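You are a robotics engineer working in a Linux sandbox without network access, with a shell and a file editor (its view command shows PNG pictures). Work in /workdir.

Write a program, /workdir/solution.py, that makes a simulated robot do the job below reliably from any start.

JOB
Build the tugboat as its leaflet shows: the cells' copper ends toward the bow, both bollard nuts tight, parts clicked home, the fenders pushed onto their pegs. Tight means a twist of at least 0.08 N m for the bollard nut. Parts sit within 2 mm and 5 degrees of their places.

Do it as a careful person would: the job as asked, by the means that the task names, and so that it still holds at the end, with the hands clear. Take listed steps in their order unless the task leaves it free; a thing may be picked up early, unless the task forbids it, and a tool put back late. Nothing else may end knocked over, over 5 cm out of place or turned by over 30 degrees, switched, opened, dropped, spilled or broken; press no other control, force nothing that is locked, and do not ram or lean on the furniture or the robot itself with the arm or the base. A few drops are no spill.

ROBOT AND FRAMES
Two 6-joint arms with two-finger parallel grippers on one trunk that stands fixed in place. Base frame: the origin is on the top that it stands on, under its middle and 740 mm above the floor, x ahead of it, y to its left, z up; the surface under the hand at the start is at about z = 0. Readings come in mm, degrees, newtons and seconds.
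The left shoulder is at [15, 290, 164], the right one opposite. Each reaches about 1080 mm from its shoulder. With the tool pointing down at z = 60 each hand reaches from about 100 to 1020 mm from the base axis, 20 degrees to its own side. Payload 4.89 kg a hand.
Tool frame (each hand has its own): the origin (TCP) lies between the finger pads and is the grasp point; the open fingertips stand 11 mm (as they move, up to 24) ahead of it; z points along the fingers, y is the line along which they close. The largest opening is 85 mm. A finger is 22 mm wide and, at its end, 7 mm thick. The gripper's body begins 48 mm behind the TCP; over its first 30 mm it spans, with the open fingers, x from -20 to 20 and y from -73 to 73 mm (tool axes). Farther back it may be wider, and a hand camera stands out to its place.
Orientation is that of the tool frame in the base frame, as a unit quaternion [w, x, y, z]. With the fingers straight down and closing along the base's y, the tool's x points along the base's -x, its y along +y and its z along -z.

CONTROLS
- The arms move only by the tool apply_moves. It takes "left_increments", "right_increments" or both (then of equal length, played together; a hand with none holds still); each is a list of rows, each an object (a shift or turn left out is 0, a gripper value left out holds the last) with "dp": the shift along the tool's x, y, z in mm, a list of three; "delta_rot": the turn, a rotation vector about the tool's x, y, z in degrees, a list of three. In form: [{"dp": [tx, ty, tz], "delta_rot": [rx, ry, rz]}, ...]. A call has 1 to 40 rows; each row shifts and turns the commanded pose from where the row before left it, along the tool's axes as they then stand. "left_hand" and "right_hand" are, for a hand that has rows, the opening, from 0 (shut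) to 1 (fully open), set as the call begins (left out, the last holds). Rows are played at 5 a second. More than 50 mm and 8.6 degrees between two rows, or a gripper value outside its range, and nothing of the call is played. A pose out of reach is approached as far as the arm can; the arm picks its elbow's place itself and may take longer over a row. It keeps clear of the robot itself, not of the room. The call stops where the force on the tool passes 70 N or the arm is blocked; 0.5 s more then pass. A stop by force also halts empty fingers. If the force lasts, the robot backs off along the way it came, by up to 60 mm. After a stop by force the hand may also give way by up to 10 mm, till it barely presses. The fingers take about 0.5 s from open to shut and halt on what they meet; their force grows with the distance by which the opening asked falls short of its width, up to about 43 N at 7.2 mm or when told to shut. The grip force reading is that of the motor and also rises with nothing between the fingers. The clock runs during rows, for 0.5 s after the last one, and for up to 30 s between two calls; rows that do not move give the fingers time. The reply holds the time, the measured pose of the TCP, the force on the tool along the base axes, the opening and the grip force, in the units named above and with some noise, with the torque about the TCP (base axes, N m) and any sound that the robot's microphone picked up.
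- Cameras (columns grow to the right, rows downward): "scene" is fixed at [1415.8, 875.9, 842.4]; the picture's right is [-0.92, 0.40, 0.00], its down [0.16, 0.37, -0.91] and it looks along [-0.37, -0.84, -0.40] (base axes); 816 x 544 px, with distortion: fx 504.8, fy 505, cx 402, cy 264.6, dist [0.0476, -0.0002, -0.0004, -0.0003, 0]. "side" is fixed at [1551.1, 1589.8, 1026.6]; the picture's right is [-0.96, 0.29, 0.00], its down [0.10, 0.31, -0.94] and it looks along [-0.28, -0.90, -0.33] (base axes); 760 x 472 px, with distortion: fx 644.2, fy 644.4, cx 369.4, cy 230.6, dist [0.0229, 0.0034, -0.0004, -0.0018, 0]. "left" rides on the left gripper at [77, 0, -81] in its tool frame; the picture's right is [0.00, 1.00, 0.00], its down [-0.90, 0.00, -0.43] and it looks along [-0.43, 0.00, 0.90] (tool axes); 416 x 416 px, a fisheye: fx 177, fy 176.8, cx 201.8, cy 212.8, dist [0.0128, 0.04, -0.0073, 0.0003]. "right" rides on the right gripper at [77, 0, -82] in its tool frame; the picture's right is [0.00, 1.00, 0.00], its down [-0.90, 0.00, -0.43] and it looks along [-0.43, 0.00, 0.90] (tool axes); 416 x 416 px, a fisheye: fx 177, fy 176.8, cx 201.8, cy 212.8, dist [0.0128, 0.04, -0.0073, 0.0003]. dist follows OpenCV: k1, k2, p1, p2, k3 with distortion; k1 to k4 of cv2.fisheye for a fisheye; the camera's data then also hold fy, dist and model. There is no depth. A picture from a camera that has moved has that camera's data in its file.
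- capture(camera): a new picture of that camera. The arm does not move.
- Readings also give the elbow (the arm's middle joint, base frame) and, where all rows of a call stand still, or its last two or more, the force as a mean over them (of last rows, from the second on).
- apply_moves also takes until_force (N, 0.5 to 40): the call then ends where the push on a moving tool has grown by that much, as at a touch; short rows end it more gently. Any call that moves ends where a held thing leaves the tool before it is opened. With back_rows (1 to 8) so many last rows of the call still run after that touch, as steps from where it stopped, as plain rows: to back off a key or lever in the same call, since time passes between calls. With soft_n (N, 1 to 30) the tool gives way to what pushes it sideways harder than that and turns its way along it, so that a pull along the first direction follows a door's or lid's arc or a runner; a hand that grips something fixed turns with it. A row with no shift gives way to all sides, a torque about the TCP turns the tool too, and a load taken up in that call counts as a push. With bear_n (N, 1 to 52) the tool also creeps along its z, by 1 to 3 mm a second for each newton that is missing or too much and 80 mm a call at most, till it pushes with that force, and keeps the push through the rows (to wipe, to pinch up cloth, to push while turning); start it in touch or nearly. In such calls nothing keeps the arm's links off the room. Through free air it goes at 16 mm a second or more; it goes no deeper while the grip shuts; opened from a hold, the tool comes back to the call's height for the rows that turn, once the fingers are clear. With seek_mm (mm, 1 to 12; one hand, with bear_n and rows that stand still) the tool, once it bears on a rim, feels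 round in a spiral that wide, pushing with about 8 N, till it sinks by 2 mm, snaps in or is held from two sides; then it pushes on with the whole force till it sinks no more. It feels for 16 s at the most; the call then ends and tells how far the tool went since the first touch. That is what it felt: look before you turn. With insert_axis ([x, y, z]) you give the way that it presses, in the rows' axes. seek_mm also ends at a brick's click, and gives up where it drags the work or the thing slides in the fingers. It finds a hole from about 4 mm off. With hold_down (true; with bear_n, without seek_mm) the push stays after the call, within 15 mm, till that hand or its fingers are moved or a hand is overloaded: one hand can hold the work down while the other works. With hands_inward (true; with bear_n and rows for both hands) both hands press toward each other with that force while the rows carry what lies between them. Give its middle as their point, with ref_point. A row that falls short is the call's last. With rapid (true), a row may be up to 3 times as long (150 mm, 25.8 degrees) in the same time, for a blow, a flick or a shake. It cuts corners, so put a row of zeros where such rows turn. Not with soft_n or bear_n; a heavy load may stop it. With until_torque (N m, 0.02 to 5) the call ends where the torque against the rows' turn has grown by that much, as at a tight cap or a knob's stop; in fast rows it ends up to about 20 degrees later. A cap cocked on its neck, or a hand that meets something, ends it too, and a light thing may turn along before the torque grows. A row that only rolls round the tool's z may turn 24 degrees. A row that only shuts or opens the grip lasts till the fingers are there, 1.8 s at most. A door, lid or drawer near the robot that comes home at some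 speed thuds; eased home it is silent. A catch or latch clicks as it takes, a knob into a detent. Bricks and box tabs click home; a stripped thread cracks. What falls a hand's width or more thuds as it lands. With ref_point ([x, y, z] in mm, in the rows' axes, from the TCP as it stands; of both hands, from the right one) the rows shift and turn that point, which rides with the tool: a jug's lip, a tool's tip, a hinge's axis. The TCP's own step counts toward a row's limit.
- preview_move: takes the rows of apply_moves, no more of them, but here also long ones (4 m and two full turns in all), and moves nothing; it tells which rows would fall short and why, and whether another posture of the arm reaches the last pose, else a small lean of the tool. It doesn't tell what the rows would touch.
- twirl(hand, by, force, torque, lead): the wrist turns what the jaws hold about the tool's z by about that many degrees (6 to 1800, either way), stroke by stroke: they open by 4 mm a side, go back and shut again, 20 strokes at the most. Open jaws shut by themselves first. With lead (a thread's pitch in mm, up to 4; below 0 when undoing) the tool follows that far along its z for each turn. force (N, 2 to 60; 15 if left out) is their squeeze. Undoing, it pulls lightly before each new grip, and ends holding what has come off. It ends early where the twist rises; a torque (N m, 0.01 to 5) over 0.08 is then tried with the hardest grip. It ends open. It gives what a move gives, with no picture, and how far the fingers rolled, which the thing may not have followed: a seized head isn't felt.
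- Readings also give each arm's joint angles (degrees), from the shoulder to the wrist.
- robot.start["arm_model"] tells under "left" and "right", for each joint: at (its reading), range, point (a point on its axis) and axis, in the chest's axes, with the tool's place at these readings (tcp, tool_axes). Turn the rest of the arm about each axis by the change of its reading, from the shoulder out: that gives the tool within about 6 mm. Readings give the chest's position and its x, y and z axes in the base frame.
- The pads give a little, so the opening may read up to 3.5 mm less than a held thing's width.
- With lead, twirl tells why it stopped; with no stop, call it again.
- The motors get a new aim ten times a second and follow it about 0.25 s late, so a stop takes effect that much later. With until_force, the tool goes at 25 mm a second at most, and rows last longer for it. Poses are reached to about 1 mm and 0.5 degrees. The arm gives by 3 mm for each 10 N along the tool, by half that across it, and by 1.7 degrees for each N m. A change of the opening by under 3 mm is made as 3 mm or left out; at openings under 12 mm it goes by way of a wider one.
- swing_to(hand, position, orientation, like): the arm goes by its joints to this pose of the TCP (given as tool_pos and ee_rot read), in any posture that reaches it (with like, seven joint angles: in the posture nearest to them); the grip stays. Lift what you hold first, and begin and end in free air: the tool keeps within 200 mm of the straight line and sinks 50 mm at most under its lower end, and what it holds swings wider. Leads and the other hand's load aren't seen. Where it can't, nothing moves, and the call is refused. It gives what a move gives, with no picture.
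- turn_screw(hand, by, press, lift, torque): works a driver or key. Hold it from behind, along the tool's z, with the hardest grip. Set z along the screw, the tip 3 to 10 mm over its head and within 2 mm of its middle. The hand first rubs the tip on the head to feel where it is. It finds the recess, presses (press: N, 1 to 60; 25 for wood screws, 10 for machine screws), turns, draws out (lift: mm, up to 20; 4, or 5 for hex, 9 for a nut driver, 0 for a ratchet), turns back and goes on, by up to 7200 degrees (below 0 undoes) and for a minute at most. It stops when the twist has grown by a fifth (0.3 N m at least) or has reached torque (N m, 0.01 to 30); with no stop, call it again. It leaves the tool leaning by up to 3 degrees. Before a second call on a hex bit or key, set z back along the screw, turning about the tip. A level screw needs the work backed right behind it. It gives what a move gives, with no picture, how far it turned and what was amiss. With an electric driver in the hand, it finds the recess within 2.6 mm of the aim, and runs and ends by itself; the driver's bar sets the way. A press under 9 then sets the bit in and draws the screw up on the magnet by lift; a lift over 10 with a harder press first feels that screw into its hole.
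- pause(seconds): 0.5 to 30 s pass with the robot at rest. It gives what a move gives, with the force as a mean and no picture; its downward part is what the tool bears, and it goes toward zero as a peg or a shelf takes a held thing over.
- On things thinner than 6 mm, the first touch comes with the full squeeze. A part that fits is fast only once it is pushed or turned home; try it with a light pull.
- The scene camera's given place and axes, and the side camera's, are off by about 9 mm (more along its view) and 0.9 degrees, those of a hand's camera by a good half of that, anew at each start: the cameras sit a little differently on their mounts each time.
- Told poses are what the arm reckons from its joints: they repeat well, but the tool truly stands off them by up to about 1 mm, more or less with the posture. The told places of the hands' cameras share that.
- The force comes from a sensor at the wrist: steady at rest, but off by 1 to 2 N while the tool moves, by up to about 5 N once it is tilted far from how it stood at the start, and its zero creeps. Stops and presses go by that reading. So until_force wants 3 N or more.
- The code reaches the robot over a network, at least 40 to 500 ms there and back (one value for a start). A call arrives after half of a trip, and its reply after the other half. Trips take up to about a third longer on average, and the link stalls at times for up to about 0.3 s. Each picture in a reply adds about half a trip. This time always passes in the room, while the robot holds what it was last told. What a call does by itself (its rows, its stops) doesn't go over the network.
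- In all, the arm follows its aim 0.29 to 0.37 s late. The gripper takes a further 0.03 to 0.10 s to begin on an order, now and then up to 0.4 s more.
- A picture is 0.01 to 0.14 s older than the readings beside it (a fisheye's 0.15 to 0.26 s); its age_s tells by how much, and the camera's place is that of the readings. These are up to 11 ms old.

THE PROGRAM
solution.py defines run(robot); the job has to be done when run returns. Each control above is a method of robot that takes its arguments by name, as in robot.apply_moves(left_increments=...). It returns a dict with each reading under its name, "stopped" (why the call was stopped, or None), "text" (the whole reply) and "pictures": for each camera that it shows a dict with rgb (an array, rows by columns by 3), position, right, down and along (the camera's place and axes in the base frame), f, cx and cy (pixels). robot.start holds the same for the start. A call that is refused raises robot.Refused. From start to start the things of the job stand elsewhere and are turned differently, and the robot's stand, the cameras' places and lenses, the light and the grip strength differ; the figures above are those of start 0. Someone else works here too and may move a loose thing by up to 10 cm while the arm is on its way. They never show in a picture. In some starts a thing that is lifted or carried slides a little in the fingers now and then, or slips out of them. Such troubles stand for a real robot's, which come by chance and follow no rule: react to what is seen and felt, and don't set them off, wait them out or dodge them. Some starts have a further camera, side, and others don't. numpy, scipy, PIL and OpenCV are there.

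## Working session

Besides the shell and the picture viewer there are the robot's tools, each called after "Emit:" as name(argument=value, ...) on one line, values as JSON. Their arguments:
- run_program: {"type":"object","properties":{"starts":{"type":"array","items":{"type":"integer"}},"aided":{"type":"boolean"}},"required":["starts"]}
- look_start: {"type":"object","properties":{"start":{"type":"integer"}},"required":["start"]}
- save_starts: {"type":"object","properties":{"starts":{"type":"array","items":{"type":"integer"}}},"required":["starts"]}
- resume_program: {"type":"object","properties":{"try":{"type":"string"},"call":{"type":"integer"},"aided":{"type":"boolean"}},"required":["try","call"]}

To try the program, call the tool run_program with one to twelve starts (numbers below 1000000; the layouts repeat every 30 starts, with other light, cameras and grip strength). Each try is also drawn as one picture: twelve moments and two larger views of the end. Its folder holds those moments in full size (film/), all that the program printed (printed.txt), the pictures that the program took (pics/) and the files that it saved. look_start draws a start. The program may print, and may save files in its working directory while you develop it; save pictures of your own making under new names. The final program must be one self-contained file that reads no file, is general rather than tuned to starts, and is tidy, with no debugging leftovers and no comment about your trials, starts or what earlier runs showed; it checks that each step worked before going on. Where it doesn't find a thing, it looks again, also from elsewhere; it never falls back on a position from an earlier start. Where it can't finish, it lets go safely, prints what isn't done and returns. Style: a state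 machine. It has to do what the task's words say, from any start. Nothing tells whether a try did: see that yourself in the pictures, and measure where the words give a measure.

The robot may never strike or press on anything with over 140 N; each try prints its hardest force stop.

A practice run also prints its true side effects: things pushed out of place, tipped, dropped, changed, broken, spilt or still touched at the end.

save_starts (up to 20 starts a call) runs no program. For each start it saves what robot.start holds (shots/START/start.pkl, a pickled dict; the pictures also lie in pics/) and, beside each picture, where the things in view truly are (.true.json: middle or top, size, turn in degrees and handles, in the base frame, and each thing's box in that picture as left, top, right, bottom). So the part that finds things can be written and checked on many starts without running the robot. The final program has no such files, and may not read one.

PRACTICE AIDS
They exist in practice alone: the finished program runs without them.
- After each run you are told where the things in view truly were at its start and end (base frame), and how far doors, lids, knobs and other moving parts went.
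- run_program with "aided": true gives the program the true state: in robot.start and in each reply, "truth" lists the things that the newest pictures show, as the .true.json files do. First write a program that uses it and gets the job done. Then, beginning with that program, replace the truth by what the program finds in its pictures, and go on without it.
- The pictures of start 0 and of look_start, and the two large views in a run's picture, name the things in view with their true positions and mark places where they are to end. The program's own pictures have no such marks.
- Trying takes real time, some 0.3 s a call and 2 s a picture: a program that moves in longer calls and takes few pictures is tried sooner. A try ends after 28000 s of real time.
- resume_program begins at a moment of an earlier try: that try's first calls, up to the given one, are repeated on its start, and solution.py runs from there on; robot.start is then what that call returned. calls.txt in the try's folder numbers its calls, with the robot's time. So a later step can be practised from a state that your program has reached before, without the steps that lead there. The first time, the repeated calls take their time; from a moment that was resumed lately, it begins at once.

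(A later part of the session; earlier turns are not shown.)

```bash
cd /workdir && cat src/30_view.py
```

```text
# ---------------------------------------------------------------------------------------------
# Pictures, and fitting shapes to them
# ---------------------------------------------------------------------------------------------

# How the paints look under neutral light. A colour is given by its redness, its yellowness and its
# brightness against the surroundings; a paint by streaks: share, both ends, spread of tint and light.
LOOKS = {
    MAT: [(0.85, (-0.14, 0.09, -0.05), (-0.16, 0.09, 0.05), 0.018, 0.12),
          (0.15, (-0.09, 0.16, -0.1), (-0.2, 0.08, -0.3), 0.03, 0.25)],
    BENCH: [(0.7, (-0.01, 0.04, -0.05), (-0.02, 0.02, 0.08), 0.017, 0.12),
            (0.3, (-0.02, 0, -0.05), (0.08, 0.17, 0), 0.025, 0.18)],
    WHITE: [(0.5, (0, 0.05, 0.2), (0, 0, 0.9), 0.025, 0.2),
            (0.5, (0.06, 0.12, 0.3), (-0.05, 0.12, -0.3), 0.03, 0.2)],
    BLACK: [(0.6, (0.06, 0.07, -1.1), (0.02, 0.03, -0.5), 0.025, 0.35),
            (0.3, (-0.07, 0.08, -1.4), (-0.03, 0.07, -0.3), 0.08, 0.2),
            (0.15, (0.03, 0.05, -0.4), (0, 0.02, 0.5), 0.025, 0.3)],
    YELLOW: [(0.8, (0, 0.35, 0.3), (0.32, 1.11, -0.2), 0.045, 0.32),
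             (0.2, (-0.02, 0.08, 0.6), (0, 0.35, 0.3), 0.04, 0.3)],
    RED: [(1, (0.33, 0.22, -0.1), (1.37, 0.66, -0.12), 0.04, 0.3)],
    GREEN: [(1, (-0.3, 0.15, -0.09), (-0.75, 0.22, -0.35), 0.055, 0.3)],
    COPPER: [(1, (0.08, 0.28, -0.1), (0.64, 0.92, -0.36), 0.057, 0.33)],
    TAN: [(0.3, (0, 0, 0.55), (0, 0.2, 0.25), 0.03, 0.2),
          (0.7, (-0.04, 0.17, 0.2), (0.35, 0.6, -0.05), 0.03, 0.25)],
    STEEL: [(0.4, (0, 0, 0.9), (0.05, 0.1, 0), 0.03, 0.25),
            (0.6, (-0.19, 0.09, -0.65), (0.03, 0.05, -0.2), 0.035, 0.25)],
    BLUE: [(1, (-0.03, -0.2, 0.3), (-0.5, -1.17, -0.54), 0.045, 0.35)],
    CREAM: [(1, (-0.01, 0.04, 0.7), (0.02, 0.22, -0.3), 0.04, 0.2)],
    GREY: [(1, (0.01, 0.02, 0.6), (0.02, 0.04, -0.2), 0.025, 0.25)],
    WOOD: [(1, (0.2, 0.2, 0.1), (0.9, 0.7, -0.2), 0.15, 0.35)],
}
MAT_TINT = np.array([0.95, 1.11, 0.94])
COLOUR_AXES = (np.linspace(-1.5, 2.0, 141), np.linspace(-1.6, 1.3, 88), np.linspace(-1.8, 1.2, 16))


def streak(colours, start, end, tint, light):
    """The density, at these colours, of a paint that lies between two colours."""
    spread = np.array([tint, tint, light])
    way, off = np.subtract(end, start) / spread, (colours - start) / spread
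    off = off - np.clip(off @ way / (way @ way), 0, 1)[:, None] * way
    return (1 + (off ** 2).sum(1) / 6) ** -4.5 / spread.prod() / (1 + np.linalg.norm(way) / 2.7)


@functools.lru_cache(maxsize=None)
def densities():
    """For each paint, how common each colour is on it."""
    grid = np.stack(np.meshgrid(*COLOUR_AXES, indexing="ij"), -1).reshape(-1, 3)
    table = np.full((NOTHING + 1, len(grid)), 0.02, np.float32)
    for paint, streaks in LOOKS.items():
        table[paint] += sum(share * streak(grid, *rest) for share, *rest in streaks)
    table[ANY], table[NOTHING] = table[WHITE:ANY].max(0), table[:ANY].mean(0)
    return table


def sample(image, uv):
    """Bilinear values of an image at any array of pixel places."""
    flat = np.asarray(uv, np.float32).reshape(-1, 2)
    count = len(flat)
    rows = np.resize(flat, (count // 1024 + 1, 1024, 2)) if count else np.zeros((1, 1, 2), np.float32)
    values = cv2.remap(image, rows, None, cv2.INTER_LINEAR, borderMode=cv2.BORDER_REPLICATE)
    return values.reshape(-1, *image.shape[2:])[:count].reshape(*np.shape(uv)[:-1], *image.shape[2:])


def sureness(strength):
    return strength ** 2 / (strength ** 2 + 0.07 ** 2)


@dataclass(eq=False)
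class Camera:
    """What has been learnt about a hand camera: how it sits on its mount, and its colour cast."""
    mount: np.ndarray = field(default_factory=lambda: np.eye(4))
    cast: np.ndarray = field(default_factory=lambda: np.ones(3))


class View:
    """A picture from a hand camera, with the place it was taken from."""

    FIELD = 63.0
    WAYS = 8

    def __init__(self, picture, camera, tool, opening):
        self.rgb = np.asarray(picture["rgb"], np.uint8)
        self.focal = np.array([picture["f"], picture["fy"]])
        self.centre = np.array([picture["cx"], picture["cy"]])
        self.bend = np.array(picture["dist"], float)
        self.told = shift(*picture["position"])
        axes = np.column_stack([picture[key] for key in ("right", "down", "along")])
        self.told[:3, :3] = Rotation.from_matrix(axes).as_matrix()
        self.camera, self.tool, self.opening = camera, tool, round(min(opening, WIDEST))
        self.smooth = cv2.GaussianBlur(self.rgb.astype(np.float32), (0, 0), 0.6)
        self.level = cv2.GaussianBlur(self.smooth.mean(2), (0, 0), 2.0) + 25
        self.carried = [(gripper(self.opening, 0.5), tool)]
        self.layers, self.drawn = {}, None

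    @property
    def pose(self):
        return self.told @ self.camera.mount

    @property
    def eye(self):
        return self.pose[:3, 3]

    def _bent(self, theta):
        k, t2 = self.bend, theta * theta
        return theta * (1 + t2 * (k[0] + t2 * (k[1] + t2 * (k[2] + t2 * k[3]))))

    def pixels(self, points):
        pose = self.pose
        local = (points - pose[:3, 3]) @ pose[:3, :3]
        out = np.maximum(np.hypot(local[..., 0], local[..., 1]), 1e-9)
        scale = self._bent(np.minimum(np.arctan2(out, local[..., 2]), 1.6)) / out
        return local[..., :2] * scale[..., None] * self.focal + self.centre

    def flow(self, points):
        """The pixels of points, and how these move with each axis of space."""
        uv = self.pixels(points + np.vstack([np.zeros(3), 0.2 * np.eye(3)])[:, None])
        return uv[0], ((uv[1:] - uv[0]) / 0.2).transpose(1, 2, 0)

    def shows(self, points):
        """Which points lie in the lens's field and are not behind the gripper."""
        pose = self.pose
        inside = unit(points - pose[:3, 3]) @ pose[:3, 2] > np.cos(np.radians(self.FIELD))
        inside[inside] = ~hidden(points[inside], pose[:3, 3], *self.carried[0])
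        return inside

    def features(self):
        """Redness, yellowness and brightness against the surroundings, for each pixel."""
        whiteness = np.clip((self.smooth.min(2, keepdims=True) - 215) / 35, 0, 1)
        rgb = self.smooth / (self.camera.cast.astype(np.float32) ** (1 - whiteness))
        grey = rgb.mean(2) + 8
        small = cv2.resize(np.minimum(grey, 255).astype(np.uint8), None, fx=0.25, fy=0.25)
        around = cv2.resize(cv2.medianBlur(small, 21), grey.shape[::-1])
        brightness = np.log(grey / np.maximum(around, 8)) + 0.35 * whiteness[..., 0] ** 2
        red, green, blue = rgb.transpose(2, 0, 1)
        return (red - green) / grey, ((red + green) / 2 - blue) / grey, brightness

    def colours(self):
        """Each pixel's column in the table of densities."""
        index = 0
        for values, axis in zip(self.features(), COLOUR_AXES):
            cell = np.clip(np.rint((values - axis[0]) / (axis[1] - axis[0])), 0, len(axis) - 1)
            index = index * len(axis) + cell.astype(np.int32)
        return index.ravel()

    def ridges(self):
        """For each of a few directions and each pixel, how surely an edge is crossed there."""
        du, dv = (cv2.Sobel(self.smooth, cv2.CV_32F, *d, scale=0.125) for d in ((1, 0), (0, 1)))
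        uu, uv, vv = ((a * b).sum(2) for a, b in ((du, du), (du, dv), (dv, dv)))
        maps = []
        for c, s in circle((0, 0), 1, 2 * self.WAYS)[:self.WAYS].astype(np.float32):
            over = np.maximum(c * c * uu + 2 * c * s * uv + s * s * vv, 0)
            steep = np.sqrt(over) - 0.8 * np.sqrt(np.maximum(uu + vv - over, 0))
            maps.append((255 * sureness(np.maximum(steep, 0) / self.level)).astype(np.uint8).ravel())
        return np.array(maps)

    def rays(self):
        """The directions, in the camera's frame, of every other pixel of every other row."""
        v, u = np.mgrid[:self.level.shape[0]:2, :self.level.shape[1]:2] + 0.5
        flat = (np.column_stack([u.ravel(), v.ravel()]) - self.centre) / self.focal
        thetas = np.linspace(0, 1.5, 100)
        theta = np.interp(np.linalg.norm(flat, axis=1), self._bent(thetas), thetas)[:, None]
        return np.hstack([unit(flat) * np.sin(theta), np.cos(theta)]).astype(np.float32)

    def backdrop(self, others):
        """For each pixel, how far off the known (shape, pose) pairs are, and their paint."""
        others = [*others, *self.carried]
        keys = [(shape, (inverse(pose) @ self.pose).tobytes()) for shape, pose in others]
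        if self.drawn is None or self.drawn[0] != keys:
            depths, paints = np.full(len(self.rays), np.inf, np.float32), np.full(len(self.rays), NOTHING, np.uint8)
            for key, (shape, pose) in zip(keys, others):
                if key not in self.layers:
                    depth, paint = sight(np.zeros(3), self.rays, [(shape, inverse(self.pose) @ pose)])
                    met = np.flatnonzero(np.isfinite(depth)).astype(np.int32)
                    self.layers[key] = met, depth[met].astype(np.float32), paint[met].astype(np.uint8)
                met, depth, paint = self.layers[key]
                first = depth < depths[met]
                depths[met[first]], paints[met[first]] = depth[first], paint[first]
            rows, columns = self.level.shape
            self.drawn = keys, *(a.reshape(rows // 2, columns // 2).repeat(2, 0).repeat(2, 1).ravel()
                                 for a in (depths, paints))
        return self.drawn[1:]

    def sees(self, points, others):
        """Which points are shown and not behind any of the known things."""
        depths = self.backdrop(others)[0][self.cells(self.pixels(points))]
        return self.shows(points) & (depths > np.linalg.norm(points - self.eye, axis=1) - 4)

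    def odds(self, paints, cells, others):
        """How much the pixels speak for these paints rather than for what is known to be there."""
        table, colours = densities(), self.colours[cells]
        otherwise = 0.7 * table[self.backdrop(others)[1][cells], colours] + 0.3 * table[NOTHING, colours]
        return np.log(np.minimum(table[paints, colours] / otherwise, 12) + 0.1)

    def cells(self, uv):
        """Flat indices of the nearest pixels."""
        rows, columns = self.level.shape
        whole = (uv + 0.5).astype(np.int32)
        return np.clip(whole[..., 1], 0, rows - 1) * columns + np.clip(whole[..., 0], 0, columns - 1)

    def find_edges(self, uv, across, reach):
        """How far along its normal the picture's edge lies from each pixel, and how sure that is."""
        steps = np.arange(-reach - 1.5, reach + 1.6, 0.5)
        places = uv[:, None] + across[:, None] * steps[:, None]
        beside = np.column_stack([across[:, 1], -across[:, 0]])[:, None]
        left, middle, right = (sample(self.smooth, places + k * beside) for k in (-1, 0, 1))
        profile = (left + 2 * middle + right) / 4
        over = np.linalg.norm(profile[:, 4:] - profile[:, :-4], axis=-1) / 2
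        steep = np.maximum(over - 0.3 * np.linalg.norm(right - left, axis=-1)[:, 2:-2], 0)
        peak = (steep[:, 1:-1] >= steep[:, :-2]) & (steep[:, 1:-1] > steep[:, 2:])
        strength = steep[:, 1:-1] / sample(self.level, uv)[:, None]
        merit = peak * np.sqrt(strength) * np.exp(-0.5 * (steps[3:-3] / (0.7 * reach)) ** 2)
        best, rows = merit.argmax(1), np.arange(len(uv))
        before, at, after = (steep[rows, best + k] for k in range(3))
        fine = 0.5 * (before - after) / np.minimum(before - 2 * at + after, -1e-6)
        return steps[best + 3] + 0.5 * np.clip(fine, -1, 1), peak[rows, best] * sureness(strength[rows, best])


def sight(eye, rays, others):
    """How far each ray goes before it meets one of some (shape, pose) pairs, and the paint there."""
    depths, paints = np.full(len(rays), np.inf), np.full(len(rays), NOTHING)
    for shape, pose in others:
        middle = carry(pose, shape.middle) - eye
        near = np.flatnonzero(middle @ middle - np.maximum(rays @ middle, 0) ** 2 < shape.radius ** 2)
        if len(near):
            depth, paint = shape.cast(carry(inverse(pose), eye), rays[near] @ pose[:3, :3])
            first = depth < depths[near]
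            depths[near[first]], paints[near[first]] = depth[first], paint[first]
    return depths, paints


def hidden(points, eye, shape, pose):
    return sight(eye, unit(points - eye), [(shape, pose)])[0] < np.linalg.norm(points - eye, axis=1) - 1.5


class Outline:
    """The edge points of a placed shape that a view shows."""

    def __init__(self, shape, pose, view, others=()):
        eye = carry(inverse(pose), view.eye)
        points, ways = shape.edges(eye)
        beside = np.cross(ways, unit(points - eye))
        both_sides = points + 0.45 * unit(beside) * np.array([1, -1])[:, None, None]
        depth, paints = (a.reshape(2, -1) for a in shape.cast(eye, unit(both_sides.reshape(-1, 3) - eye)))
        seen = depth.max(0) > np.linalg.norm(points - eye, axis=1) - 0.7
        seen &= np.linalg.norm(beside, axis=1) > 0.25
        seen[seen] = view.sees(carry(pose, points[seen]), others)
        self.index = np.flatnonzero(seen)
        self.points = carry(pose, points[seen])
        self.uv, self.flow = view.flow(self.points)
        way = np.einsum("nij,nj->ni", self.flow, ways[seen] @ pose[:3, :3].T)
        self.length = np.linalg.norm(way, axis=1) * shape.spacing
        self.across = unit(way[:, ::-1] * (1, -1))
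        self.contrast = paints[0, seen] != paints[1, seen]

    def equations(self, view, reach, about):
        """Rows, pixel errors and weights that tie a small motion about a point to the picture."""
        error, sure = view.find_edges(self.uv, self.across, reach)
        gradient = np.einsum("ni,nij->nj", self.across, self.flow)
        rows = np.hstack([gradient, np.radians(np.cross(self.points - about, gradient))])
        return rows, error, sure * np.where(self.contrast, 1.0, 0.35) / (1 + (error / (0.3 * reach)) ** 2)


def displaced(uv, flow, levers, steps):
    """The pixels of points after each of many small motions."""
    motion = np.concatenate([flow, np.radians(np.cross(levers[:, None], flow))], axis=2)
    moves = steps.astype(np.float32) @ motion.reshape(-1, 6).T.astype(np.float32)
    return uv.astype(np.float32) + moves.reshape(len(steps), -1, 2)


def scores(shape, pose, views, steps=np.zeros((1, 6)), others=()):
    """How well the pictures bear out a shape after each small step, and the most they could."""
    about = carry(pose, shape.middle)
    total, most = np.zeros(len(steps)), 0.0
    for view in views:
        edge = Outline(shape, pose, view, others)
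        cells = view.cells(displaced(edge.uv, edge.flow, edge.points - about, steps))
        way = np.rint(np.arctan2(edge.across[:, 1], edge.across[:, 0]) / np.pi * view.WAYS).astype(int)
        weight, bar = edge.length * np.where(edge.contrast, 1, 0.5), np.where(edge.contrast, 0.4, 0.25)
        total += (view.ridges[way % view.WAYS, cells] / np.float32(255) - bar) @ weight
        most += (1 - bar) @ weight

        eye = carry(inverse(pose), view.eye)
        skin = shape.skin[((eye - shape.skin[:, :3]) * shape.skin[:, 3:6]).sum(1) > 0]
        thinning = 1 + len(skin) // 400
        skin = skin[::thinning]
        points = carry(pose, skin[:, :3])
        seen = view.sees(points, others) & ~hidden(points, view.eye, shape, pose) & (skin[:, 7] != ANY)
        skin, points = skin[seen], points[seen]
        uv, flow = view.flow(points)
        normals = skin[:, 3:6] @ pose[:3, :3].T
        pixels = np.abs((np.cross(flow[:, 0], flow[:, 1]) * normals).sum(1)) * skin[:, 6] * thinning
        cells = view.cells(displaced(uv, flow, points - about, steps))
        pixels *= min(0.1, 0.3 * edge.length.sum() / (pixels.sum() + 1))
        total += view.odds(skin[:, 7].astype(int), cells, others) @ pixels
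        most += 2 * pixels[view.backdrop(others)[1][view.cells(uv)] != skin[:, 7]].sum()
    return total, most


def blotchiness(shape, pose, views, middle, reach, others):
    """How uneven the pictures' colours are within each face of a placed shape, and in the ground round it."""
    disc = np.array([uv for uv in itertools.product(np.linspace(-reach, reach, 64), repeat=2) if np.hypot(*uv) < reach])
    total = 0.0
    for view in views:
        sideways = unit(np.cross(middle - view.eye, view.pose[:3, 1]))
        points = middle + disc @ np.array([sideways, np.cross(unit(middle - view.eye), sideways)])
        points = points[view.shows(points)]
        uv, eye, rays = view.pixels(points), carry(inverse(pose), view.eye), unit(points - view.eye) @ pose[:3, :3]
        behind, labels = (layer[view.cells(uv)] for layer in view.backdrop(others))
        depths, labels = shape.cast(eye, rays)[0], labels.astype(int)
        met = depths < behind + 4
        labels[met] = NOTHING + 1 + shape.faces(eye + rays[met] * depths[met, None])
        colours = np.log(sample(view.smooth, uv) + 15)
        colours += 6 * (colours - colours.mean(1, keepdims=True))
        means = np.column_stack([np.bincount(labels, channel) / np.bincount(labels).clip(1) for channel in colours.T])
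        total += np.log(np.linalg.norm(colours - means[labels], axis=1).sum() + 1)
    return total


def fit(shape, pose, views, slack, others=(), reaches=(2.5, 2, 1.5), axes=np.eye(3)):
    """Draw a pose onto the pictures' edges. Slack is how far it may go along and about the axes."""
    frame = np.kron(np.eye(2), axes)
    prior = frame @ np.diag(3 / np.square(slack)) @ frame.T
    gone = np.zeros(6)
    for reach in reaches:
        about = carry(pose, shape.middle)
        normal, pull = prior.copy(), -prior @ gone
        for view in views:
            rows, error, weight = Outline(shape, pose, view, others).equations(view, reach, about)
            normal += (rows.T * weight) @ rows
            pull += rows.T @ (weight * error)
        step = np.linalg.solve(normal, pull)
        pose, gone = nudge(pose, step, about), gone + step
    return pose


def climb(shape, pose, views, spread, others=(), rounds=5, cost=None, axes=np.eye(3)):
    """Search round a pose, ever more finely, for the one that the pictures bear out best."""
    dice = np.random.default_rng(0)
    for level in range(rounds):
        throws = dice.normal(size=(400, 6)) * (dice.random((400, 6)) < 0.7) * np.sign(spread)
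        throws[0] = 0
        steps = (throws * spread * 0.65 ** level) @ np.kron(np.eye(2), axes.T)
        total, most = scores(shape, pose, views, steps, others)
        if cost:
            total = total - most * cost(pose, steps)
        best = np.argsort(-total)[:8]
        alike = best[(np.abs(throws[best] - throws[best[0]]) <= 1.5).all(1)]
        pose = nudge(pose, steps[alike].mean(0), carry(pose, shape.middle))
    return pose


def calibrate(shape, pose, views):
    """Correct a camera's mount from its views of a standing thing, and return that thing's pose."""
    camera, about = views[0].camera, carry(pose, shape.middle)
    slack = np.array([20, 20, 0.3, 0.02, 0.02, 10, 6, 6, 6, 1, 1, 1])
    marks = shape.corners[::20]
    seen = [climb(shape, pose, [view], [8, 8, 5, 1, 1, 1.5], rounds=7) for view in views]
    pixels = np.array([view.pixels(carry(place, marks)) for view, place in zip(views, seen)])

    def misses(step):
        camera.mount = nudge(np.eye(4), step[6:], np.zeros(3))
        points = carry(nudge(pose, step[:6], about), marks)
        return np.append(np.array([view.pixels(points) for view in views]) - pixels, step / slack)

    gone = least_squares(misses, np.zeros(12), loss="soft_l1", x_scale=slack).x
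    misses(gone)
    pose = nudge(pose, gone[:6], about)
    prior = np.diag(3 / slack ** 2)
    for reach in (4, 3, 2.5, 2, 2, 1.5, 1.5):
        about = carry(pose, shape.middle)
        normal, pull = prior.copy(), -prior @ gone
        for view in views:
            rows, error, weight = Outline(shape, pose, view).equations(view, reach, about)
            from_eye = rows[:, 3:] + np.radians(np.cross(about - view.eye, rows[:, :3]))
            rows = np.hstack([rows, -rows[:, :3] @ view.pose[:3, :3], -from_eye @ view.pose[:3, :3]])
            normal += (rows.T * weight) @ rows
            pull += rows.T @ (weight * error)
        step = np.linalg.solve(normal, pull)
        pose, gone = nudge(pose, step[:6], about), gone + step
        camera.mount = camera.mount @ nudge(np.eye(4), step[6:], np.zeros(3))
    return pose
```

```bash
cd /workdir && cat tmp/lib.py tmp/show.py tmp/full.py; grep -v "^    " runs/021_start5/trace.txt | cut -c1-230
```

```text
import sys,pickle,glob,os,time
SRC=sorted(glob.glob('/workdir/src/*.py'))
exec(compile(''.join(open(f).read() for f in SRC),'solution','exec'))
from PIL import Image
np.set_printoptions(suppress=True,precision=2,linewidth=160)
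def sheet(ims,cols,path):
    ims=list(ims)
    while len(ims)%cols: ims.append(np.zeros_like(ims[0]))
    Image.fromarray(np.vstack([np.hstack(ims[i:i+cols]) for i in range(0,len(ims),cols)])).save(path)
def load(pat,cam):
    V=[]
    for f in sorted(glob.glob(pat)):
        p=pickle.load(open(f,'rb'));T=shift(*p['tool'][0]);T[:3,:3]=p['tool'][1]
        v=View(p,cam,T,p['width']);v.name=f;v.truth=p.get('truth');V.append(v)
    return V
def crop(v,Tg,span,n,items=(),g=1.0,text=None):
    Tg=np.array(Tg,float);a=unit(Tg-v.eye);r=v.pose[:3,0]-a*(a@v.pose[:3,0])
    r=unit(r);d=np.cross(a,r);s=span/n
    jj,ii=np.meshgrid(np.arange(n)-n/2,np.arange(n)-n/2)
    uv=v.pixels(Tg+jj[...,None]*r*s+ii[...,None]*d*s).astype(np.float32)
    im=cv2.remap(v.rgb,uv,None,cv2.INTER_CUBIC);im=(255*(im/255)**g).astype(np.uint8).copy()
    for sh,T in items:
        o=Outline(sh,T,v);W=o.points-v.eye
        W=W*((np.linalg.norm(Tg-v.eye))/(W@a))[:,None]+v.eye-Tg
        for (x,y),c in zip(np.column_stack([W@r,W@d])/s+n/2,o.contrast):
            if abs(x)<3000 and abs(y)<3000: cv2.circle(im,(int(x*8),int(y*8)),7,(255,0,255) if c else (0,255,255),-1,cv2.LINE_AA,3)
    if text: cv2.putText(im,text,(2,12),0,0.42,(255,255,0),1,cv2.LINE_AA)
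    return im
def overlay(v,items,k=2):
    im=cv2.resize(v.rgb,None,fx=k,fy=k,interpolation=cv2.INTER_CUBIC)
    for sh,T in items:
        o=Outline(sh,T,v)
        for (x,y),c in zip((o.uv+.5)*k-.5,o.contrast): cv2.circle(im,(int(x*8),int(y*8)),5,(255,0,255) if c else (0,255,255),-1,cv2.LINE_AA,3)
    return im
def named(truth,n): return [t for t in truth if n in t['name']]
def run_views(d,pat='*'):
    fs=sorted(glob.glob(f'runs/{d}/v*.pkl'));cam={}
    for h in 'lr':
        g=[f for f in fs if os.path.basename(f)[5]==h]
        if g: st=pickle.load(open(g[-1],'rb'))['state'];cam[h]=Camera(st['mount'],st['cast'])
    V=[]
    for f in sorted(glob.glob(f'runs/{d}/v{pat}.pkl')):
        v=load(f,cam[os.path.basename(f)[5]])[0];v.state=pickle.load(open(f,'rb'))['state'];v.name=os.path.basename(f)[:-4];V.append(v)
    return V
KN={k.name:k for k in [k for g in ALIKE for k in g]+[WORKMAT,BENCHTOP,LEAFLET]}
class R: start=pickle.load(open('/workdir/shots/0/start.pkl','rb'))
def reorder(st):
    if 'order' in st: SEATS.sort(key=lambda s:st['order'].index(s.name))
def builder(st):
    if isinstance(st,str): st=pickle.load(open(st,'rb'))
    reorder(st);p=Builder(R);p.todo=SEATS[st['done']:];p.boat=Thing(boat_with(SEATS[:st['done']]),st['boat']);p.fixtures={KN[k]:Thing(KN[k],x) for k,x in st['fix'].items()};p.loose=[Thing(KN[k],x) for k,x in st['loose']];p.fitted=st.get('fitted');return p
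def which(p,h,T):
    po=h.posture(T)
    if po is None: return 'no posture'
    b=po[1];g=from_board(carry(inverse(p.fixtures[LEAFLET].pose),b[:,:3]))-b[:,3];k=g.argmin()
    return f'roll {po[0]:.0f} gap {g[k]:.0f} ball {k} {b[k].round()} armgap {p.arm_gap(h,T,0.1):.0f}'
# usage: show.py run span kindname idx...   crops about the nearest truth of that kind (or the believed part), with and without overlay
exec(open('tmp/lib.py').read())
KN={k.name:k for k in [k for g in ALIKE for k in g]+[WORKMAT,BENCHTOP,LEAFLET]}
d,span,kn=sys.argv[1],float(sys.argv[2]),sys.argv[3];ims=[]
for i in sys.argv[4:]:
    v=run_views(d,f'{int(i):03d}*')[0];st=v.state;items=[];reorder(st)
    aim=carry(v.tool,(20,0,50))
    c=[Thing(KN[k],p) for k,p in st['loose'] if kn in k]
    if st['load']: c=[Thing(KN[st['load'][0]],v.tool@st['load'][1])]
    if 'check' in v.name: s=SEATS[st['done']];c=[Thing(s.kind,st['boat']@s.pose)]
    t=min(c,key=lambda t:np.linalg.norm(t.middle-aim))
    tr=[x for x in v.truth or [] if kn in x['name']]
    x=min(tr,key=lambda x:np.linalg.norm(x['centre']-t.middle)) if tr else {}
    print(v.name,{k:x[k] for k in x if k in('centre','yaw','tilt','size')})
    n=int(os.environ.get('N',170));g=float(os.environ.get('G',0.7))
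    ims.append(np.vstack([crop(v,t.middle,span,n,[t.placed] if j else [],g,text=None if j else v.name) for j in range(int(os.environ.get('R',1)))]))
sheet(ims,min(len(ims),int(os.environ.get('C',8))),'tmp/a.png')
exec(open('tmp/lib.py').read())
d=sys.argv[1];ims=[]
for i in sys.argv[2:]:
    v=run_views(d,f'{int(i):03d}*')[0];st=v.state;reorder(st)
    print(v.name,'boat',st['boat'][:2,3],round(heading(st['boat'][:2,0]),1),'tool',v.tool[:3,3],[(t['centre'],t['yaw']) for t in v.truth or [] if 'deck' in t['name']])
    im=overlay(v,[(boat_with(SEATS[:st['done']]).shape,st['boat'])] if os.environ.get('O') else [],1);cv2.putText(im,v.name,(2,12),0,0.42,(255,255,0),1,cv2.LINE_AA);ims.append(im)
sheet(ims,min(len(ims),int(os.environ.get('C',4))),'tmp/a.png')
  wake>find_hull v0 cpu0 
  find_hull>calibrate v0 cpu10 
  calibrate>survey v4 cpu10 leaflet [319.6 -50.8] -0.3
  survey>choose v18 cpu38 
== 0 forward slug call 79 t114
  examine>pick v36 cpu2 slug [ 621.5 -323.3   19.5] up [-0.03, -0.0, 1.0] dtrue [0.5 1.3 0.5] tilt 0
  pick>route v38 cpu26 r tilt 22 yaw 127 load [-2.5  0.  25.8] ry [177.   0.  35.]
  lay_down>examine v40 cpu0 
  examine>pick v40 cpu3 slug [ 550.5 -205.4   20. ] up [-0.0, -0.0, 1.0] dtrue [-0.5  0.4  0. ] tilt 0
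  pick>route v43 cpu1 r tilt 0 yaw -58 load [-0.3  0.  23.3] ry [  -0. -180.   -0.]
  align>insert v45 cpu2 r tilt 0 yaw 92 load [-0.3 -0.  23.3] slip 0.17/0.16 [-0.1 -0.   1.7] [ 0.  -2.6  0. ] boat [458.   -9.7] 90.0 dtrue [0.7 0.5 0.2]
  insert>check v47 cpu0 
  check>press v47 cpu2 off [-0.1  0.1 -0.6] 0.38 free [-0.5  0.4 -0.6] ang 2 0.45 boat [459.1  -9. ] 89.8 true [-1.   0.4 -0.4]
  press>check v49 cpu0 
  check>tick_off v49 cpu2 off [-0.1 -0.  -1.2] 0.34 free [-0.   0.4 -1.2] ang 5 0.45 boat [459.6  -8.5] 89.6 true [-0.5  0.1 -0.4]
== 1 aft slug call 146 t298
  examine>pick v51 cpu3 slug [ 656.8 -157.3   20. ] up [-0.0, 0.0, 1.0] dtrue [0.2 1.3 0. ] tilt 0
  pick>route v54 cpu6 l tilt 7 yaw -43 load [-5.8  0.  25.5] ry [180.   0. -11.]
  align>insert v56 cpu3 l tilt 7 yaw -96 load [-5.8 -0.  25.5] slip 0.04/0.08 [-0.5  0.   0.1] [ 0.  -6.2 -0. ] boat [458.7  -9.2] 89.3 dtrue [ 0.9 -0.  -0.6]
  insert>check v58 cpu0 
  check>press v58 cpu2 off [0.  0.  0.2] 0.37 free [ 0.4  0.1 -0.3] ang 3 0.40 boat [459.7  -9.7] 89.5 true [ 0.7  0.  -0.4]
  press>check v60 cpu0 
  check>tick_off v60 cpu2 off [-0.   0.  -0.8] 0.41 free [-0.1 -0.1 -0.7] ang 1 0.44 boat [460.1 -10. ] 89.2 true [ 1.  -0.4 -0.4]
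== 2 port cell call 199 t396
  examine>pick v62 cpu4 cell [ 465.3 -327.6   16.5] up [-1.0, -0.01, 0.01] dtrue [-0.3 -0.4 -0.5] tilt 11
  pick>route v65 cpu1 r tilt 1 yaw 16 load [ 0.5  0.  20.1] ry [128.   0. 127.]
  align>insert v67 cpu3 r tilt 1 yaw -91 load [ 0.5  0.  20.1] slip 0.04/0.65 [ 0.5  0.  -0.9] [-0.  -1.6 -0. ] boat [461.1  -9.4] 89.1 dtrue [ 0.1 -0.1  0. ]
  insert>check v69 cpu0 
  check>tick_off v69 cpu2 off [ 0.  -0.2  0.3] 0.80 free [ 0.2 -0.4 -0.1] ang 0 0.84 boat [461.3  -9.6] 89.3 true [ 0.9  0.1 -0.4]
== 3 starboard cell call 236 t459
  examine TROUBLE Trouble('there is no room to look') t465 v71
  recover>choose v71 cpu0 
== 3 starboard cell call 237 t465
  make_room>choose v71 cpu1 leaflet [313.1   7.5] -0.3
== 3 starboard cell call 246 t486
  examine>pick v73 cpu3 cell [ 681.1 -340.1    7.1] up [-1.0, -0.0, 0.0] dtrue [-0.1  0.1 -0.1] tilt 0
  pick>route v76 cpu4 r tilt 0 yaw -38 load [ 0.5  0.  17.3] ry [-69. -69. -69.]
  lay_down>examine v78 cpu0 
  examine>pick v78 cpu3 cell [ 616.2 -185.3   16.1] up [-1.0, -0.0, 0.0] dtrue [-0.2 -0.7 -0.1] tilt 17
  pick>route v81 cpu1 r tilt 1 yaw 30 load [ 0.5  0.  20.4] ry [127.   0. 127.]
  align>insert v83 cpu3 r tilt 0 yaw -90 load [ 0.5  0.  20.4] slip 0.02/0.77 [-0.1 -0.  -0.7] [-0.  -2.1  0. ] boat [461.6  -9.6] 89.3 dtrue [ 0.3 -0.3  0.2]
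  insert>check v85 cpu0 
  check>tick_off v85 cpu2 off [ 0.1 -0.   0.1] 0.87 free [ 0.5 -0.1  0.4] ang 0 0.89 boat [461.9  -9.3] 89.0 true [ 0.1 -0.4 -0.4]
== 4 motor call 307 t589
  examine>pick v87 cpu6 motor [ 509.6 -175.9   17. ] up [-0.0, -0.0, 1.0] dtrue [-0.6 -0.1  0. ] tilt 0
  pick>route v90 cpu1 r tilt 0 yaw -84 load [-4.1  0.  23.6] ry [180.   0.  -0.]
  align>insert v92 cpu4 r tilt 0 yaw -91 load [-4.1 -0.  23.6] slip 0.04/0.80 [ 0.2 -0.  -0. ] [-0.  -1.2 -0. ] boat [461.8  -9.5] 89.2 dtrue [-0.4  0.3  0.3]
  insert>check v94 cpu0 
  check>tick_off v94 cpu2 off [-0.1  0.  -0.8] 0.53 free [-0.2 -0.2 -0.9] ang 3 0.53 boat [462.3  -8.9] 89.2 true [-1.1  0.2 -0.1]
== 5 deck call 349 t657
  examine>pick v96 cpu4 deck [610.7 -11.4  26.2] up [0.0, 0.01, 1.0] dtrue [-0.7  1.4 -0.2] tilt 0
  pick>route v99 cpu1 r tilt 0 yaw 90 load [-0.3  0.  19.7] ry [  0. 180.   0.]
  align>insert v101 cpu3 r tilt 0 yaw 89 load [-0.3 -0.  19.7] slip 0.01/0.98 [0.2 0.  0.1] [-0.   0.1  0. ] boat [462.5  -9.5] 89.3 dtrue [-1.9 -0.2 -0. ]
  insert>check v103 cpu0 
  check>press v103 cpu1 off [-0.1  0.  -0.3] 1.00 free [-0.2 -0.1 -0. ] ang 0 1.00 boat [463.3  -9.1] 89.4 true [ 1.9  0.3 -0.4]
  press>check v105 cpu0 
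  check>tick_off v105 cpu1 off [-0.   0.  -0.2] 1.00 free [-0.1 -0.1 -0.2] ang 0 1.00 boat [463.1  -8.6] 89.3 true [ 1.4  0.1 -0.4]
== 6 bow nut call 393 t737
  examine>hunt v107 cpu1 stack ring [498.  312.1  22.6] up [-0.96, 0.28, 0.08]
  hunt>examine v110 cpu1 nut [416.  288.   17.2] up [0.01, 0.01, 1.0] dtrue [0.  1.  0.8] tilt 0
  examine>pick v114 cpu2 nut [415.3 287.8  17.4] up [-0.0, -0.0, 1.0] dtrue [0.7 1.2 0.6] tilt 0
  pick>route v117 cpu1 l tilt 1 yaw -49 load [ 0.7  0.  19.9] ry [  -0. -179.   -0.]
  align>insert v119 cpu1 l tilt 1 yaw -42 load [ 0.7  0.  19.9] slip 0.04/0.74 [-0.9  0.   0.7] [ 0.   4.3 -0. ] boat [462.2  -9. ] 89.0 dtrue [-0.2  0.6 -0.7]
  insert>start_nut v121 cpu0 
  start_nut>tighten v121 cpu0 
  tighten>check v121 cpu0 
  check>tick_off v121 cpu1 off [-0.   0.1 -1.3] 0.58 free [-0.1  0.5 -1.1] ang 4 0.57 boat [462.9  -8.5] 89.4 true [ 0.5  0.9 -0.8]
== 7 stern nut call 456 t989
  examine>pick v123 cpu3 nut [665.8 237.1  17.4] up [0.0, 0.0, 1.0] dtrue [0.2 0.9 0.6] tilt 0
  pick>route v126 cpu2 l tilt 0 yaw -14 load [-3.9  0.  20.9] ry [  -0. -180.   -0.]
  align>insert v128 cpu1 l tilt 0 yaw -94 load [-3.9  0.  20.9] slip 0.12/0.58 [-0.9  0.  -0.9] [-0.  0. -0.] boat [463.1  -8.8] 89.4 dtrue [-0.2  0.4  0.2]
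  insert>start_nut v130 cpu0 
  start_nut>tighten v130 cpu0 
  tighten>check v130 cpu1 
  check>tick_off v130 cpu1 off [ 0.3 -0.2 -0. ] 0.59 free [ 0.6 -0.7 -0.3] ang 4 0.62 boat [463.3  -7.1] 87.7 true [ 0.1 -0.8  0.2]
== 8 winch call 502 t1220
  examine>pick v132 cpu4 winch [693.7 145.6   9.7] up [-1.0, 0.0, -0.07] dtrue [0.3 1.4 0.3] tilt 94
  pick>route v135 cpu1 l tilt 19 yaw -157 load [-7.2  0.  19.3] ry [ 0. 67.  0.]
  lay_down>examine v137 cpu0 
  examine>pick v137 cpu4 winch [551.   92.8  18.7] up [-1.0, 0.0, -0.07] dtrue [-0.   1.2  0.3] tilt 94
  pick>route v140 cpu1 l tilt 3 yaw -151 load [-0.3  0.  19.3] ry [ 119.   -0. -135.]
  lay_down>examine v142 cpu0 
  examine>pick v142 cpu4 winch [551.1  94.7  18.7] up [-1.0, 0.0, -0.07] dtrue [0.9 1.3 0.3] tilt 94
  pick>route v145 cpu1 l tilt 4 yaw -151 load [ 0.1  0.  19.2] ry [ 119.   -0. -135.]
  lay_down>examine v147 cpu0 
  examine>pick v147 cpu4 winch [551.7  93.9  18.7] up [-1.0, -0.0, -0.07] dtrue [0.3 1.1 0.3] tilt 94
  pick>route v150 cpu1 l tilt 4 yaw -151 load [ 0.3  0.  18.3] ry [ 119.   -0. -135.]
  lay_down>examine v152 cpu0 
  examine>pick v152 cpu4 winch [551.6  94.   18.7] up [-1.0, -0.0, -0.07] dtrue [0.4 1.  0.3] tilt 94
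  pick>route v155 cpu1 l tilt 4 yaw -152 load [ 0.   0.  19.3] ry [ 119.   -0. -135.]
  lay_down>examine v157 cpu0 
  examine>pick v157 cpu4 winch [551.3  94.1  18.7] up [-1.0, -0.0, -0.07] dtrue [0.7 0.9 0.3] tilt 94
  pick>route v160 cpu1 l tilt 4 yaw -151 load [ 0.5  0.  19.6] ry [ 119.   -0. -135.]
  lay_down>examine v162 cpu0 
  examine>pick v162 cpu4 winch [551.   94.   18.7] up [-1.0, -0.0, -0.07] dtrue [1.  1.  0.3] tilt 94
  pick>route v165 cpu1 l tilt 4 yaw -151 load [-0.2  0.  19.8] ry [ 118.   -0. -136.]
  lay_down>examine v167 cpu0 
  examine>pick v167 cpu5 winch [551.2  93.6  18.7] up [-1.0, 0.0, -0.07] dtrue [0.8 1.4 0.3] tilt 94
  pick>route v170 cpu1 l tilt 3 yaw -151 load [-0.   0.  19.5] ry [ 119.   -0. -135.]
  lay_down>examine v172 cpu0 
  examine>pick v172 cpu5 winch [550.3  94.3  18.7] up [-1.0, -0.0, -0.07] dtrue [0.7 1.7 0.3] tilt 94
  pick>route v175 cpu1 l tilt 3 yaw -152 load [-0.1  0.  19.5] ry [ 119.   -0. -135.]
  lay_down>examine v177 cpu0 
  examine>pick v177 cpu5 winch [550.7  93.7  18.7] up [-1.0, 0.0, -0.07] dtrue [0.3 1.3 0.3] tilt 94
  pick>route v180 cpu1 l tilt 3 yaw -151 load [ 0.2  0.  18.9] ry [ 119.   -0. -135.]
  lay_down>examine v182 cpu0 
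  examine>pick v182 cpu6 winch [551.1  93.5  18.7] up [-1.0, 0.0, -0.07] dtrue [-0.1  1.5  0.3] tilt 94
  pick>route v185 cpu1 l tilt 3 yaw -152 load [-0.3  0.  19. ] ry [ 119.   -0. -135.]
  lay_down>examine v187 cpu0 
  examine>pick v187 cpu5 winch [550.6  94.5  18.7] up [-1.0, -0.0, -0.07] dtrue [0.4 1.5 0.3] tilt 94
  pick>route v190 cpu1 l tilt 3 yaw -151 load [ 0.1  0.  19.7] ry [ 119.   -0. -135.]
  lay_down>examine v192 cpu0 
  examine>pick v192 cpu5 winch [550.4  94.1  18.7] up [-1.0, 0.0, -0.07] dtrue [0.6 0.9 0.3] tilt 94
  pick>route v195 cpu1 l tilt 4 yaw -150 load [ 0.   0.  19.4] ry [ 118.   -0. -136.]
  lay_down>examine v197 cpu0 
  examine>pick v197 cpu5 winch [551.4  94.2  18.7] up [-1.0, -0.0, -0.07] dtrue [0.6 1.8 0.3] tilt 94
  pick>route v200 cpu1 l tilt 4 yaw -151 load [-0.2  0.  19.8] ry [ 118.   -0. -136.]
  lay_down>examine v202 cpu0 
  examine>pick v202 cpu5 winch [551.5  94.4  18.7] up [-1.0, -0.0, -0.07] dtrue [0.5 1.6 0.3] tilt 94
  pick>route v205 cpu1 l tilt 4 yaw -151 load [-0.1  0.  19.2] ry [ 118.   -0. -136.]
  lay_down>examine v207 cpu0 
  examine>pick v207 cpu5 winch [551.3  94.2  18.7] up [-1.0, -0.0, -0.07] dtrue [0.7 1.8 0.3] tilt 94
  pick>route v210 cpu1 l tilt 3 yaw -151 load [-0.2  0.  19. ] ry [ 119.   -0. -135.]
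  lay_down>examine v212 cpu0 
  examine>pick v212 cpu5 winch [551.   94.3  18.7] up [-1.0, -0.0, -0.07] dtrue [-0.   1.7  0.3] tilt 94
  pick>route v215 cpu1 l tilt 3 yaw -151 load [-0.2  0.  19.5] ry [ 119.   -0. -135.]
  lay_down>examine v217 cpu0 
  set_down>None v217 cpu0 
  put_leaflet_back>None v217 cpu0 leaflet [306.2 -50.4] -0.3
  withdraw>None v219 cpu0 
```

```bash
cd /workdir && for s in 0 6 21 1; do echo "=========== $s"; grep -v "^    " runs/021_start$s/trace.txt | grep -E "^==|TROUBLE|LEANT|lay_down|hunt|make_room|press>|regrip|seek" | cut -c1-170 | awk '{k=$1; if(k==p && k ~ /lay_down/){n++} else {if(n)print "     (x" n+1 ")"; n=0; print}; p=k}' | head -90; done
```

```text
=========== 0
== 0 forward slug call 77 t128
  lay_down>examine v42 cpu0 
  align>lay_down v47 cpu1 l tilt 0 yaw 84 load [-0.2 -0.  26.4] slip 0.26/-0.09 [-0.3 -0.   2.9] [-0.   5.9  0. ] boat [ 458.8 -110.3] 90.1 dtrue [ 0.9  0.4 -0.4]
  lay_down>examine v49 cpu0 
  press>check v58 cpu0 
== 1 aft slug call 185 t386
  examine TROUBLE Trouble('there is no room to look') t393 v60
== 1 aft slug call 188 t396
  make_room>choose v61 cpu1 leaflet [307.6 -10.6] -3.0
== 1 aft slug call 198 t424
  align>lay_down v68 cpu0 r tilt 0 yaw 76 load [-0.3 -0.  26.4] slip 0.26/-0.24 [0.3 0.  3.6] [-0.   9.6 -0. ] boat [ 460.  -111.4] 89.7 dtrue [ 0.8 -0.1 -3.5]
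  lay_down>examine v69 cpu0 
  press>check v78 cpu0 
== 2 port cell call 272 t567
== 3 starboard cell call 307 t631
== 4 motor call 344 t697
  examine>hunt v98 cpu2 nut [423.1 153.4  48. ] up [-1.0, -0.05, 0.06] dtrue [ 177.9 -112.4  -30. ] tilt 0
  hunt>choose v100 cpu5 nut [423.1 153.4  48. ] up [-1.0, -0.05, 0.06] dtrue [ 177.9 -112.4  -30. ] tilt 0
== 4 motor call 357 t720
== 4 motor call 394 t767
== 5 deck call 432 t864
  press>check v140 cpu0 
== 6 bow nut call 476 t953
== 7 stern nut call 520 t1190
== 8 winch call 571 t1431
  lay_down>examine v165 cpu0 
     (x2)
== 9 cabin call 655 t1611
== 10 smokestack call 694 t1686
  lay_down>examine v193 cpu0 
=========== 6
== 0 forward slug call 79 t125
  press>check v45 cpu0 
== 1 aft slug call 126 t239
  press>check v60 cpu0 
== 2 port cell call 184 t347
== 3 starboard cell call 217 t405
  examine TROUBLE Trouble('there is no room to look') t411 v71
== 3 starboard cell call 218 t411
  make_room>choose v71 cpu0 leaflet [316.7  -1.8] 4.4
== 3 starboard cell call 227 t434
  lay_down>examine v78 cpu0 
== 4 motor call 279 t538
  lay_down>examine v92 cpu0 
== 5 deck call 342 t653
  press>check v110 cpu0 
== 6 bow nut call 388 t732
== 7 stern nut call 432 t979
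  lay_down>examine v126 cpu0 
     (x3)
== 8 winch call 532 t1340
  lay_down>examine v150 cpu0 
     (x3)
  align>lay_down v165 cpu0 r tilt 0 yaw 89 load [-0.3 -0.  15.7] slip 0.34/0.25 [-0.1  0.  -1.3] [-0.  11.6 -0. ] boat [ 465.5 -104.3] 88.8 dtrue [-0.2 -0.   0.9]
  lay_down>examine v166 cpu0 
== 9 cabin call 657 t1594
== 10 smokestack call 695 t1667
  lay_down>examine v189 cpu0 
== 11 wheelhouse call 755 t1782
== 12 stack ring call 790 t1854
== 13 roof call 828 t1932
== 14 mast call 867 t2000
== 14 mast call 905 t2043
  lay_down>examine v248 cpu0 
  examine>hunt v257 cpu1 mast [486.6 -86.2 133.1] up [-0.99, -0.04, 0.14]
  hunt>examine v260 cpu1 mast [323.6   8.    6.7] up [-0.99, -0.1, 0.13]
  pick TROUBLE Trouble('no way to take the mast') t2186 v266
== 14 mast call 988 t2194
  pick TROUBLE Trouble('no way to take the mast') t2201 v268
== 14 mast call 993 t2207
  pick TROUBLE Trouble('no way to take the mast') t2214 v270
== 14 mast call 998 t2222
  pick TROUBLE Trouble('no way to take the mast') t2230 v272
== 14 mast call 1004 t2237
  pick TROUBLE Trouble('no way to take the mast') t2244 v274
== 14 mast call 1009 t2251
  pick TROUBLE Trouble('no way to take the mast') t2257 v276
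== 14 mast call 1015 t2264
  pick TROUBLE Trouble('no way to take the mast') t2269 v278
== 14 mast call 1020 t2277
  pick TROUBLE Trouble('no way to take the mast') t2285 v280
== 14 mast call 1026 t2292
  pick TROUBLE Trouble('no way to take the mast') t2300 v282
== 14 mast call 1032 t2308
  pick TROUBLE Trouble('no way to take the mast') t2315 v284
== 14 mast call 1037 t2322
  pick TROUBLE Trouble('no way to take the mast') t2329 v286
== 14 mast call 1042 t2336
  pick TROUBLE Trouble('no way to take the mast') t2343 v288
=========== 21
== 0 forward slug call 79 t124
  press>check v45 cpu0 
== 1 aft slug call 127 t249
   LEANT ['the right upper arm leant on something, up to 8 N '] 268.1 [480.3, 499.7, 300.9] [420.9, -447.6, 120.1]
== 1 aft slug call 165 t294
  make_room>choose v65 cpu1 leaflet [275.5  14.3] 10.7
== 1 aft slug call 175 t353
  lay_down>examine v76 cpu0 
  press>check v85 cpu0 
== 2 port cell call 252 t504
== 3 starboard cell call 288 t570
== 4 motor call 325 t635
  press>check v114 cpu0 
== 5 deck call 369 t720
  press>check v125 cpu0 
== 6 bow nut call 416 t806
== 7 stern nut call 461 t1077
== 8 winch call 510 t1320
  lay_down>examine v150 cpu0 
     (x2)
== 9 cabin call 597 t1498
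== 10 smokestack call 631 t1565
  lay_down>examine v178 cpu0 
  insert TROUBLE Trouble('stopped in row 1 (left hand): the force on the tool passed its limit at 88 N (the readings are from after the stop); the commanded pose is now t
  recover>lay_down v185 cpu0 
  lay_down>examine v185 cpu0 
  pick TROUBLE Trouble('the fingers met something over the smokestack') t1698 v188
== 10 smokestack call 699 t1700
== 11 wheelhouse call 732 t1758
== 12 stack ring call 769 t1829
  press>check v216 cpu0 
== 13 roof call 814 t1914
== 14 mast call 852 t2000
== 15 forward starboard fender call 887 t2060
== 16 aft starboard fender call 934 t2162
== 17 forward port fender call 976 t2252
== 18 aft port fender call 1020 t2349
  lay_down>examine v269 cpu0 
=========== 1
== 0 forward slug call 73 t126
  press>check v42 cpu0 
== 1 aft slug call 123 t262
  pick TROUBLE Trouble('no way to take the slug') t276 v46
== 1 aft slug call 129 t301
  make_room>choose v46 cpu0 leaflet [312.7  -6.9] -5.7
== 1 aft slug call 139 t331
  press>check v57 cpu0 
== 2 port cell call 183 t423
== 3 starboard cell call 218 t486
== 4 motor call 257 t559
  press>check v95 cpu0 
== 5 deck call 342 t724
  press>check v106 cpu0 
== 6 bow nut call 381 t803
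== 7 stern nut call 433 t1049
== 8 winch call 478 t1279
== 9 cabin call 516 t1347
  examine>hunt v139 cpu2 cabin [364.6 201.8  33.9] up [-0.08, -0.1, 0.99] dtrue [ 1.4  3.2 -7.9] tilt 8
  hunt>examine v142 cpu2 cabin [366.2 205.2  27.3] up [-0.13, -0.06, 0.99] dtrue [-0.2 -0.2 -1.3] tilt 8
== 10 smokestack call 565 t1442
== 11 wheelhouse call 603 t1513
== 12 stack ring call 636 t1573
== 13 roof call 672 t1648
== 14 mast call 708 t1721
  lay_down>examine v196 cpu0 
== 15 forward starboard fender call 769 t1846
== 16 aft starboard fender call 861 t2064
== 17 forward port fender call 949 t2270
  check>regrip v248 cpu2 off [-0.   1.7 -0. ] 0.65 free [-0.4  1.5 -1.2] ang 1 0.66 boat [ 450.9 -114.8] 89.4 true [ 0.2  1.1 -0.5]
  regrip>insert v250 cpu0 
  check>regrip v250 cpu2 off [-0.   2.1 -0. ] 0.68 free [-0.8  1.6 -2.1] ang 2 0.68 boat [ 457.1 -114.9] 89.2 true [ 0.2  1.3 -0.5]
  regrip>insert v252 cpu0 
  align TROUBLE Strayed('the boat is not where it was') t2536 v259
  seek_boat TROUBLE Strayed('the boat is nowhere to be seen') t2548 v261
  seek_boat TROUBLE Strayed('the boat is nowhere to be seen') t2555 v264
  seek_boat TROUBLE Strayed('the boat is nowhere to be seen') t2562 v267
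  seek_boat TROUBLE Strayed('the boat is nowhere to be seen') t2569 v270
  seek_boat TROUBLE Strayed('the boat is nowhere to be seen') t2577 v273
  seek_boat TROUBLE Strayed('the boat is nowhere to be seen') t2584 v276
  seek_boat TROUBLE Strayed('the boat is nowhere to be seen') t2591 v279
  seek_boat TROUBLE Strayed('the boat is nowhere to be seen') t2598 v282
  seek_boat TROUBLE Strayed('the boat is nowhere to be seen') t2605 v285
  seek_boat TROUBLE Strayed('the boat is nowhere to be seen') t2612 v288
  seek_boat TROUBLE Strayed('the boat is nowhere to be seen') t2620 v291
  seek_boat TROUBLE Strayed('the boat is nowhere to be seen') t2627 v294
  seek_boat TROUBLE Strayed('the boat is nowhere to be seen') t2634 v297
  seek_boat TROUBLE Strayed('the boat is nowhere to be seen') t2641 v300
  seek_boat TROUBLE Strayed('the boat is nowhere to be seen') t2648 v303
  lay_down>examine v306 cpu0 
```

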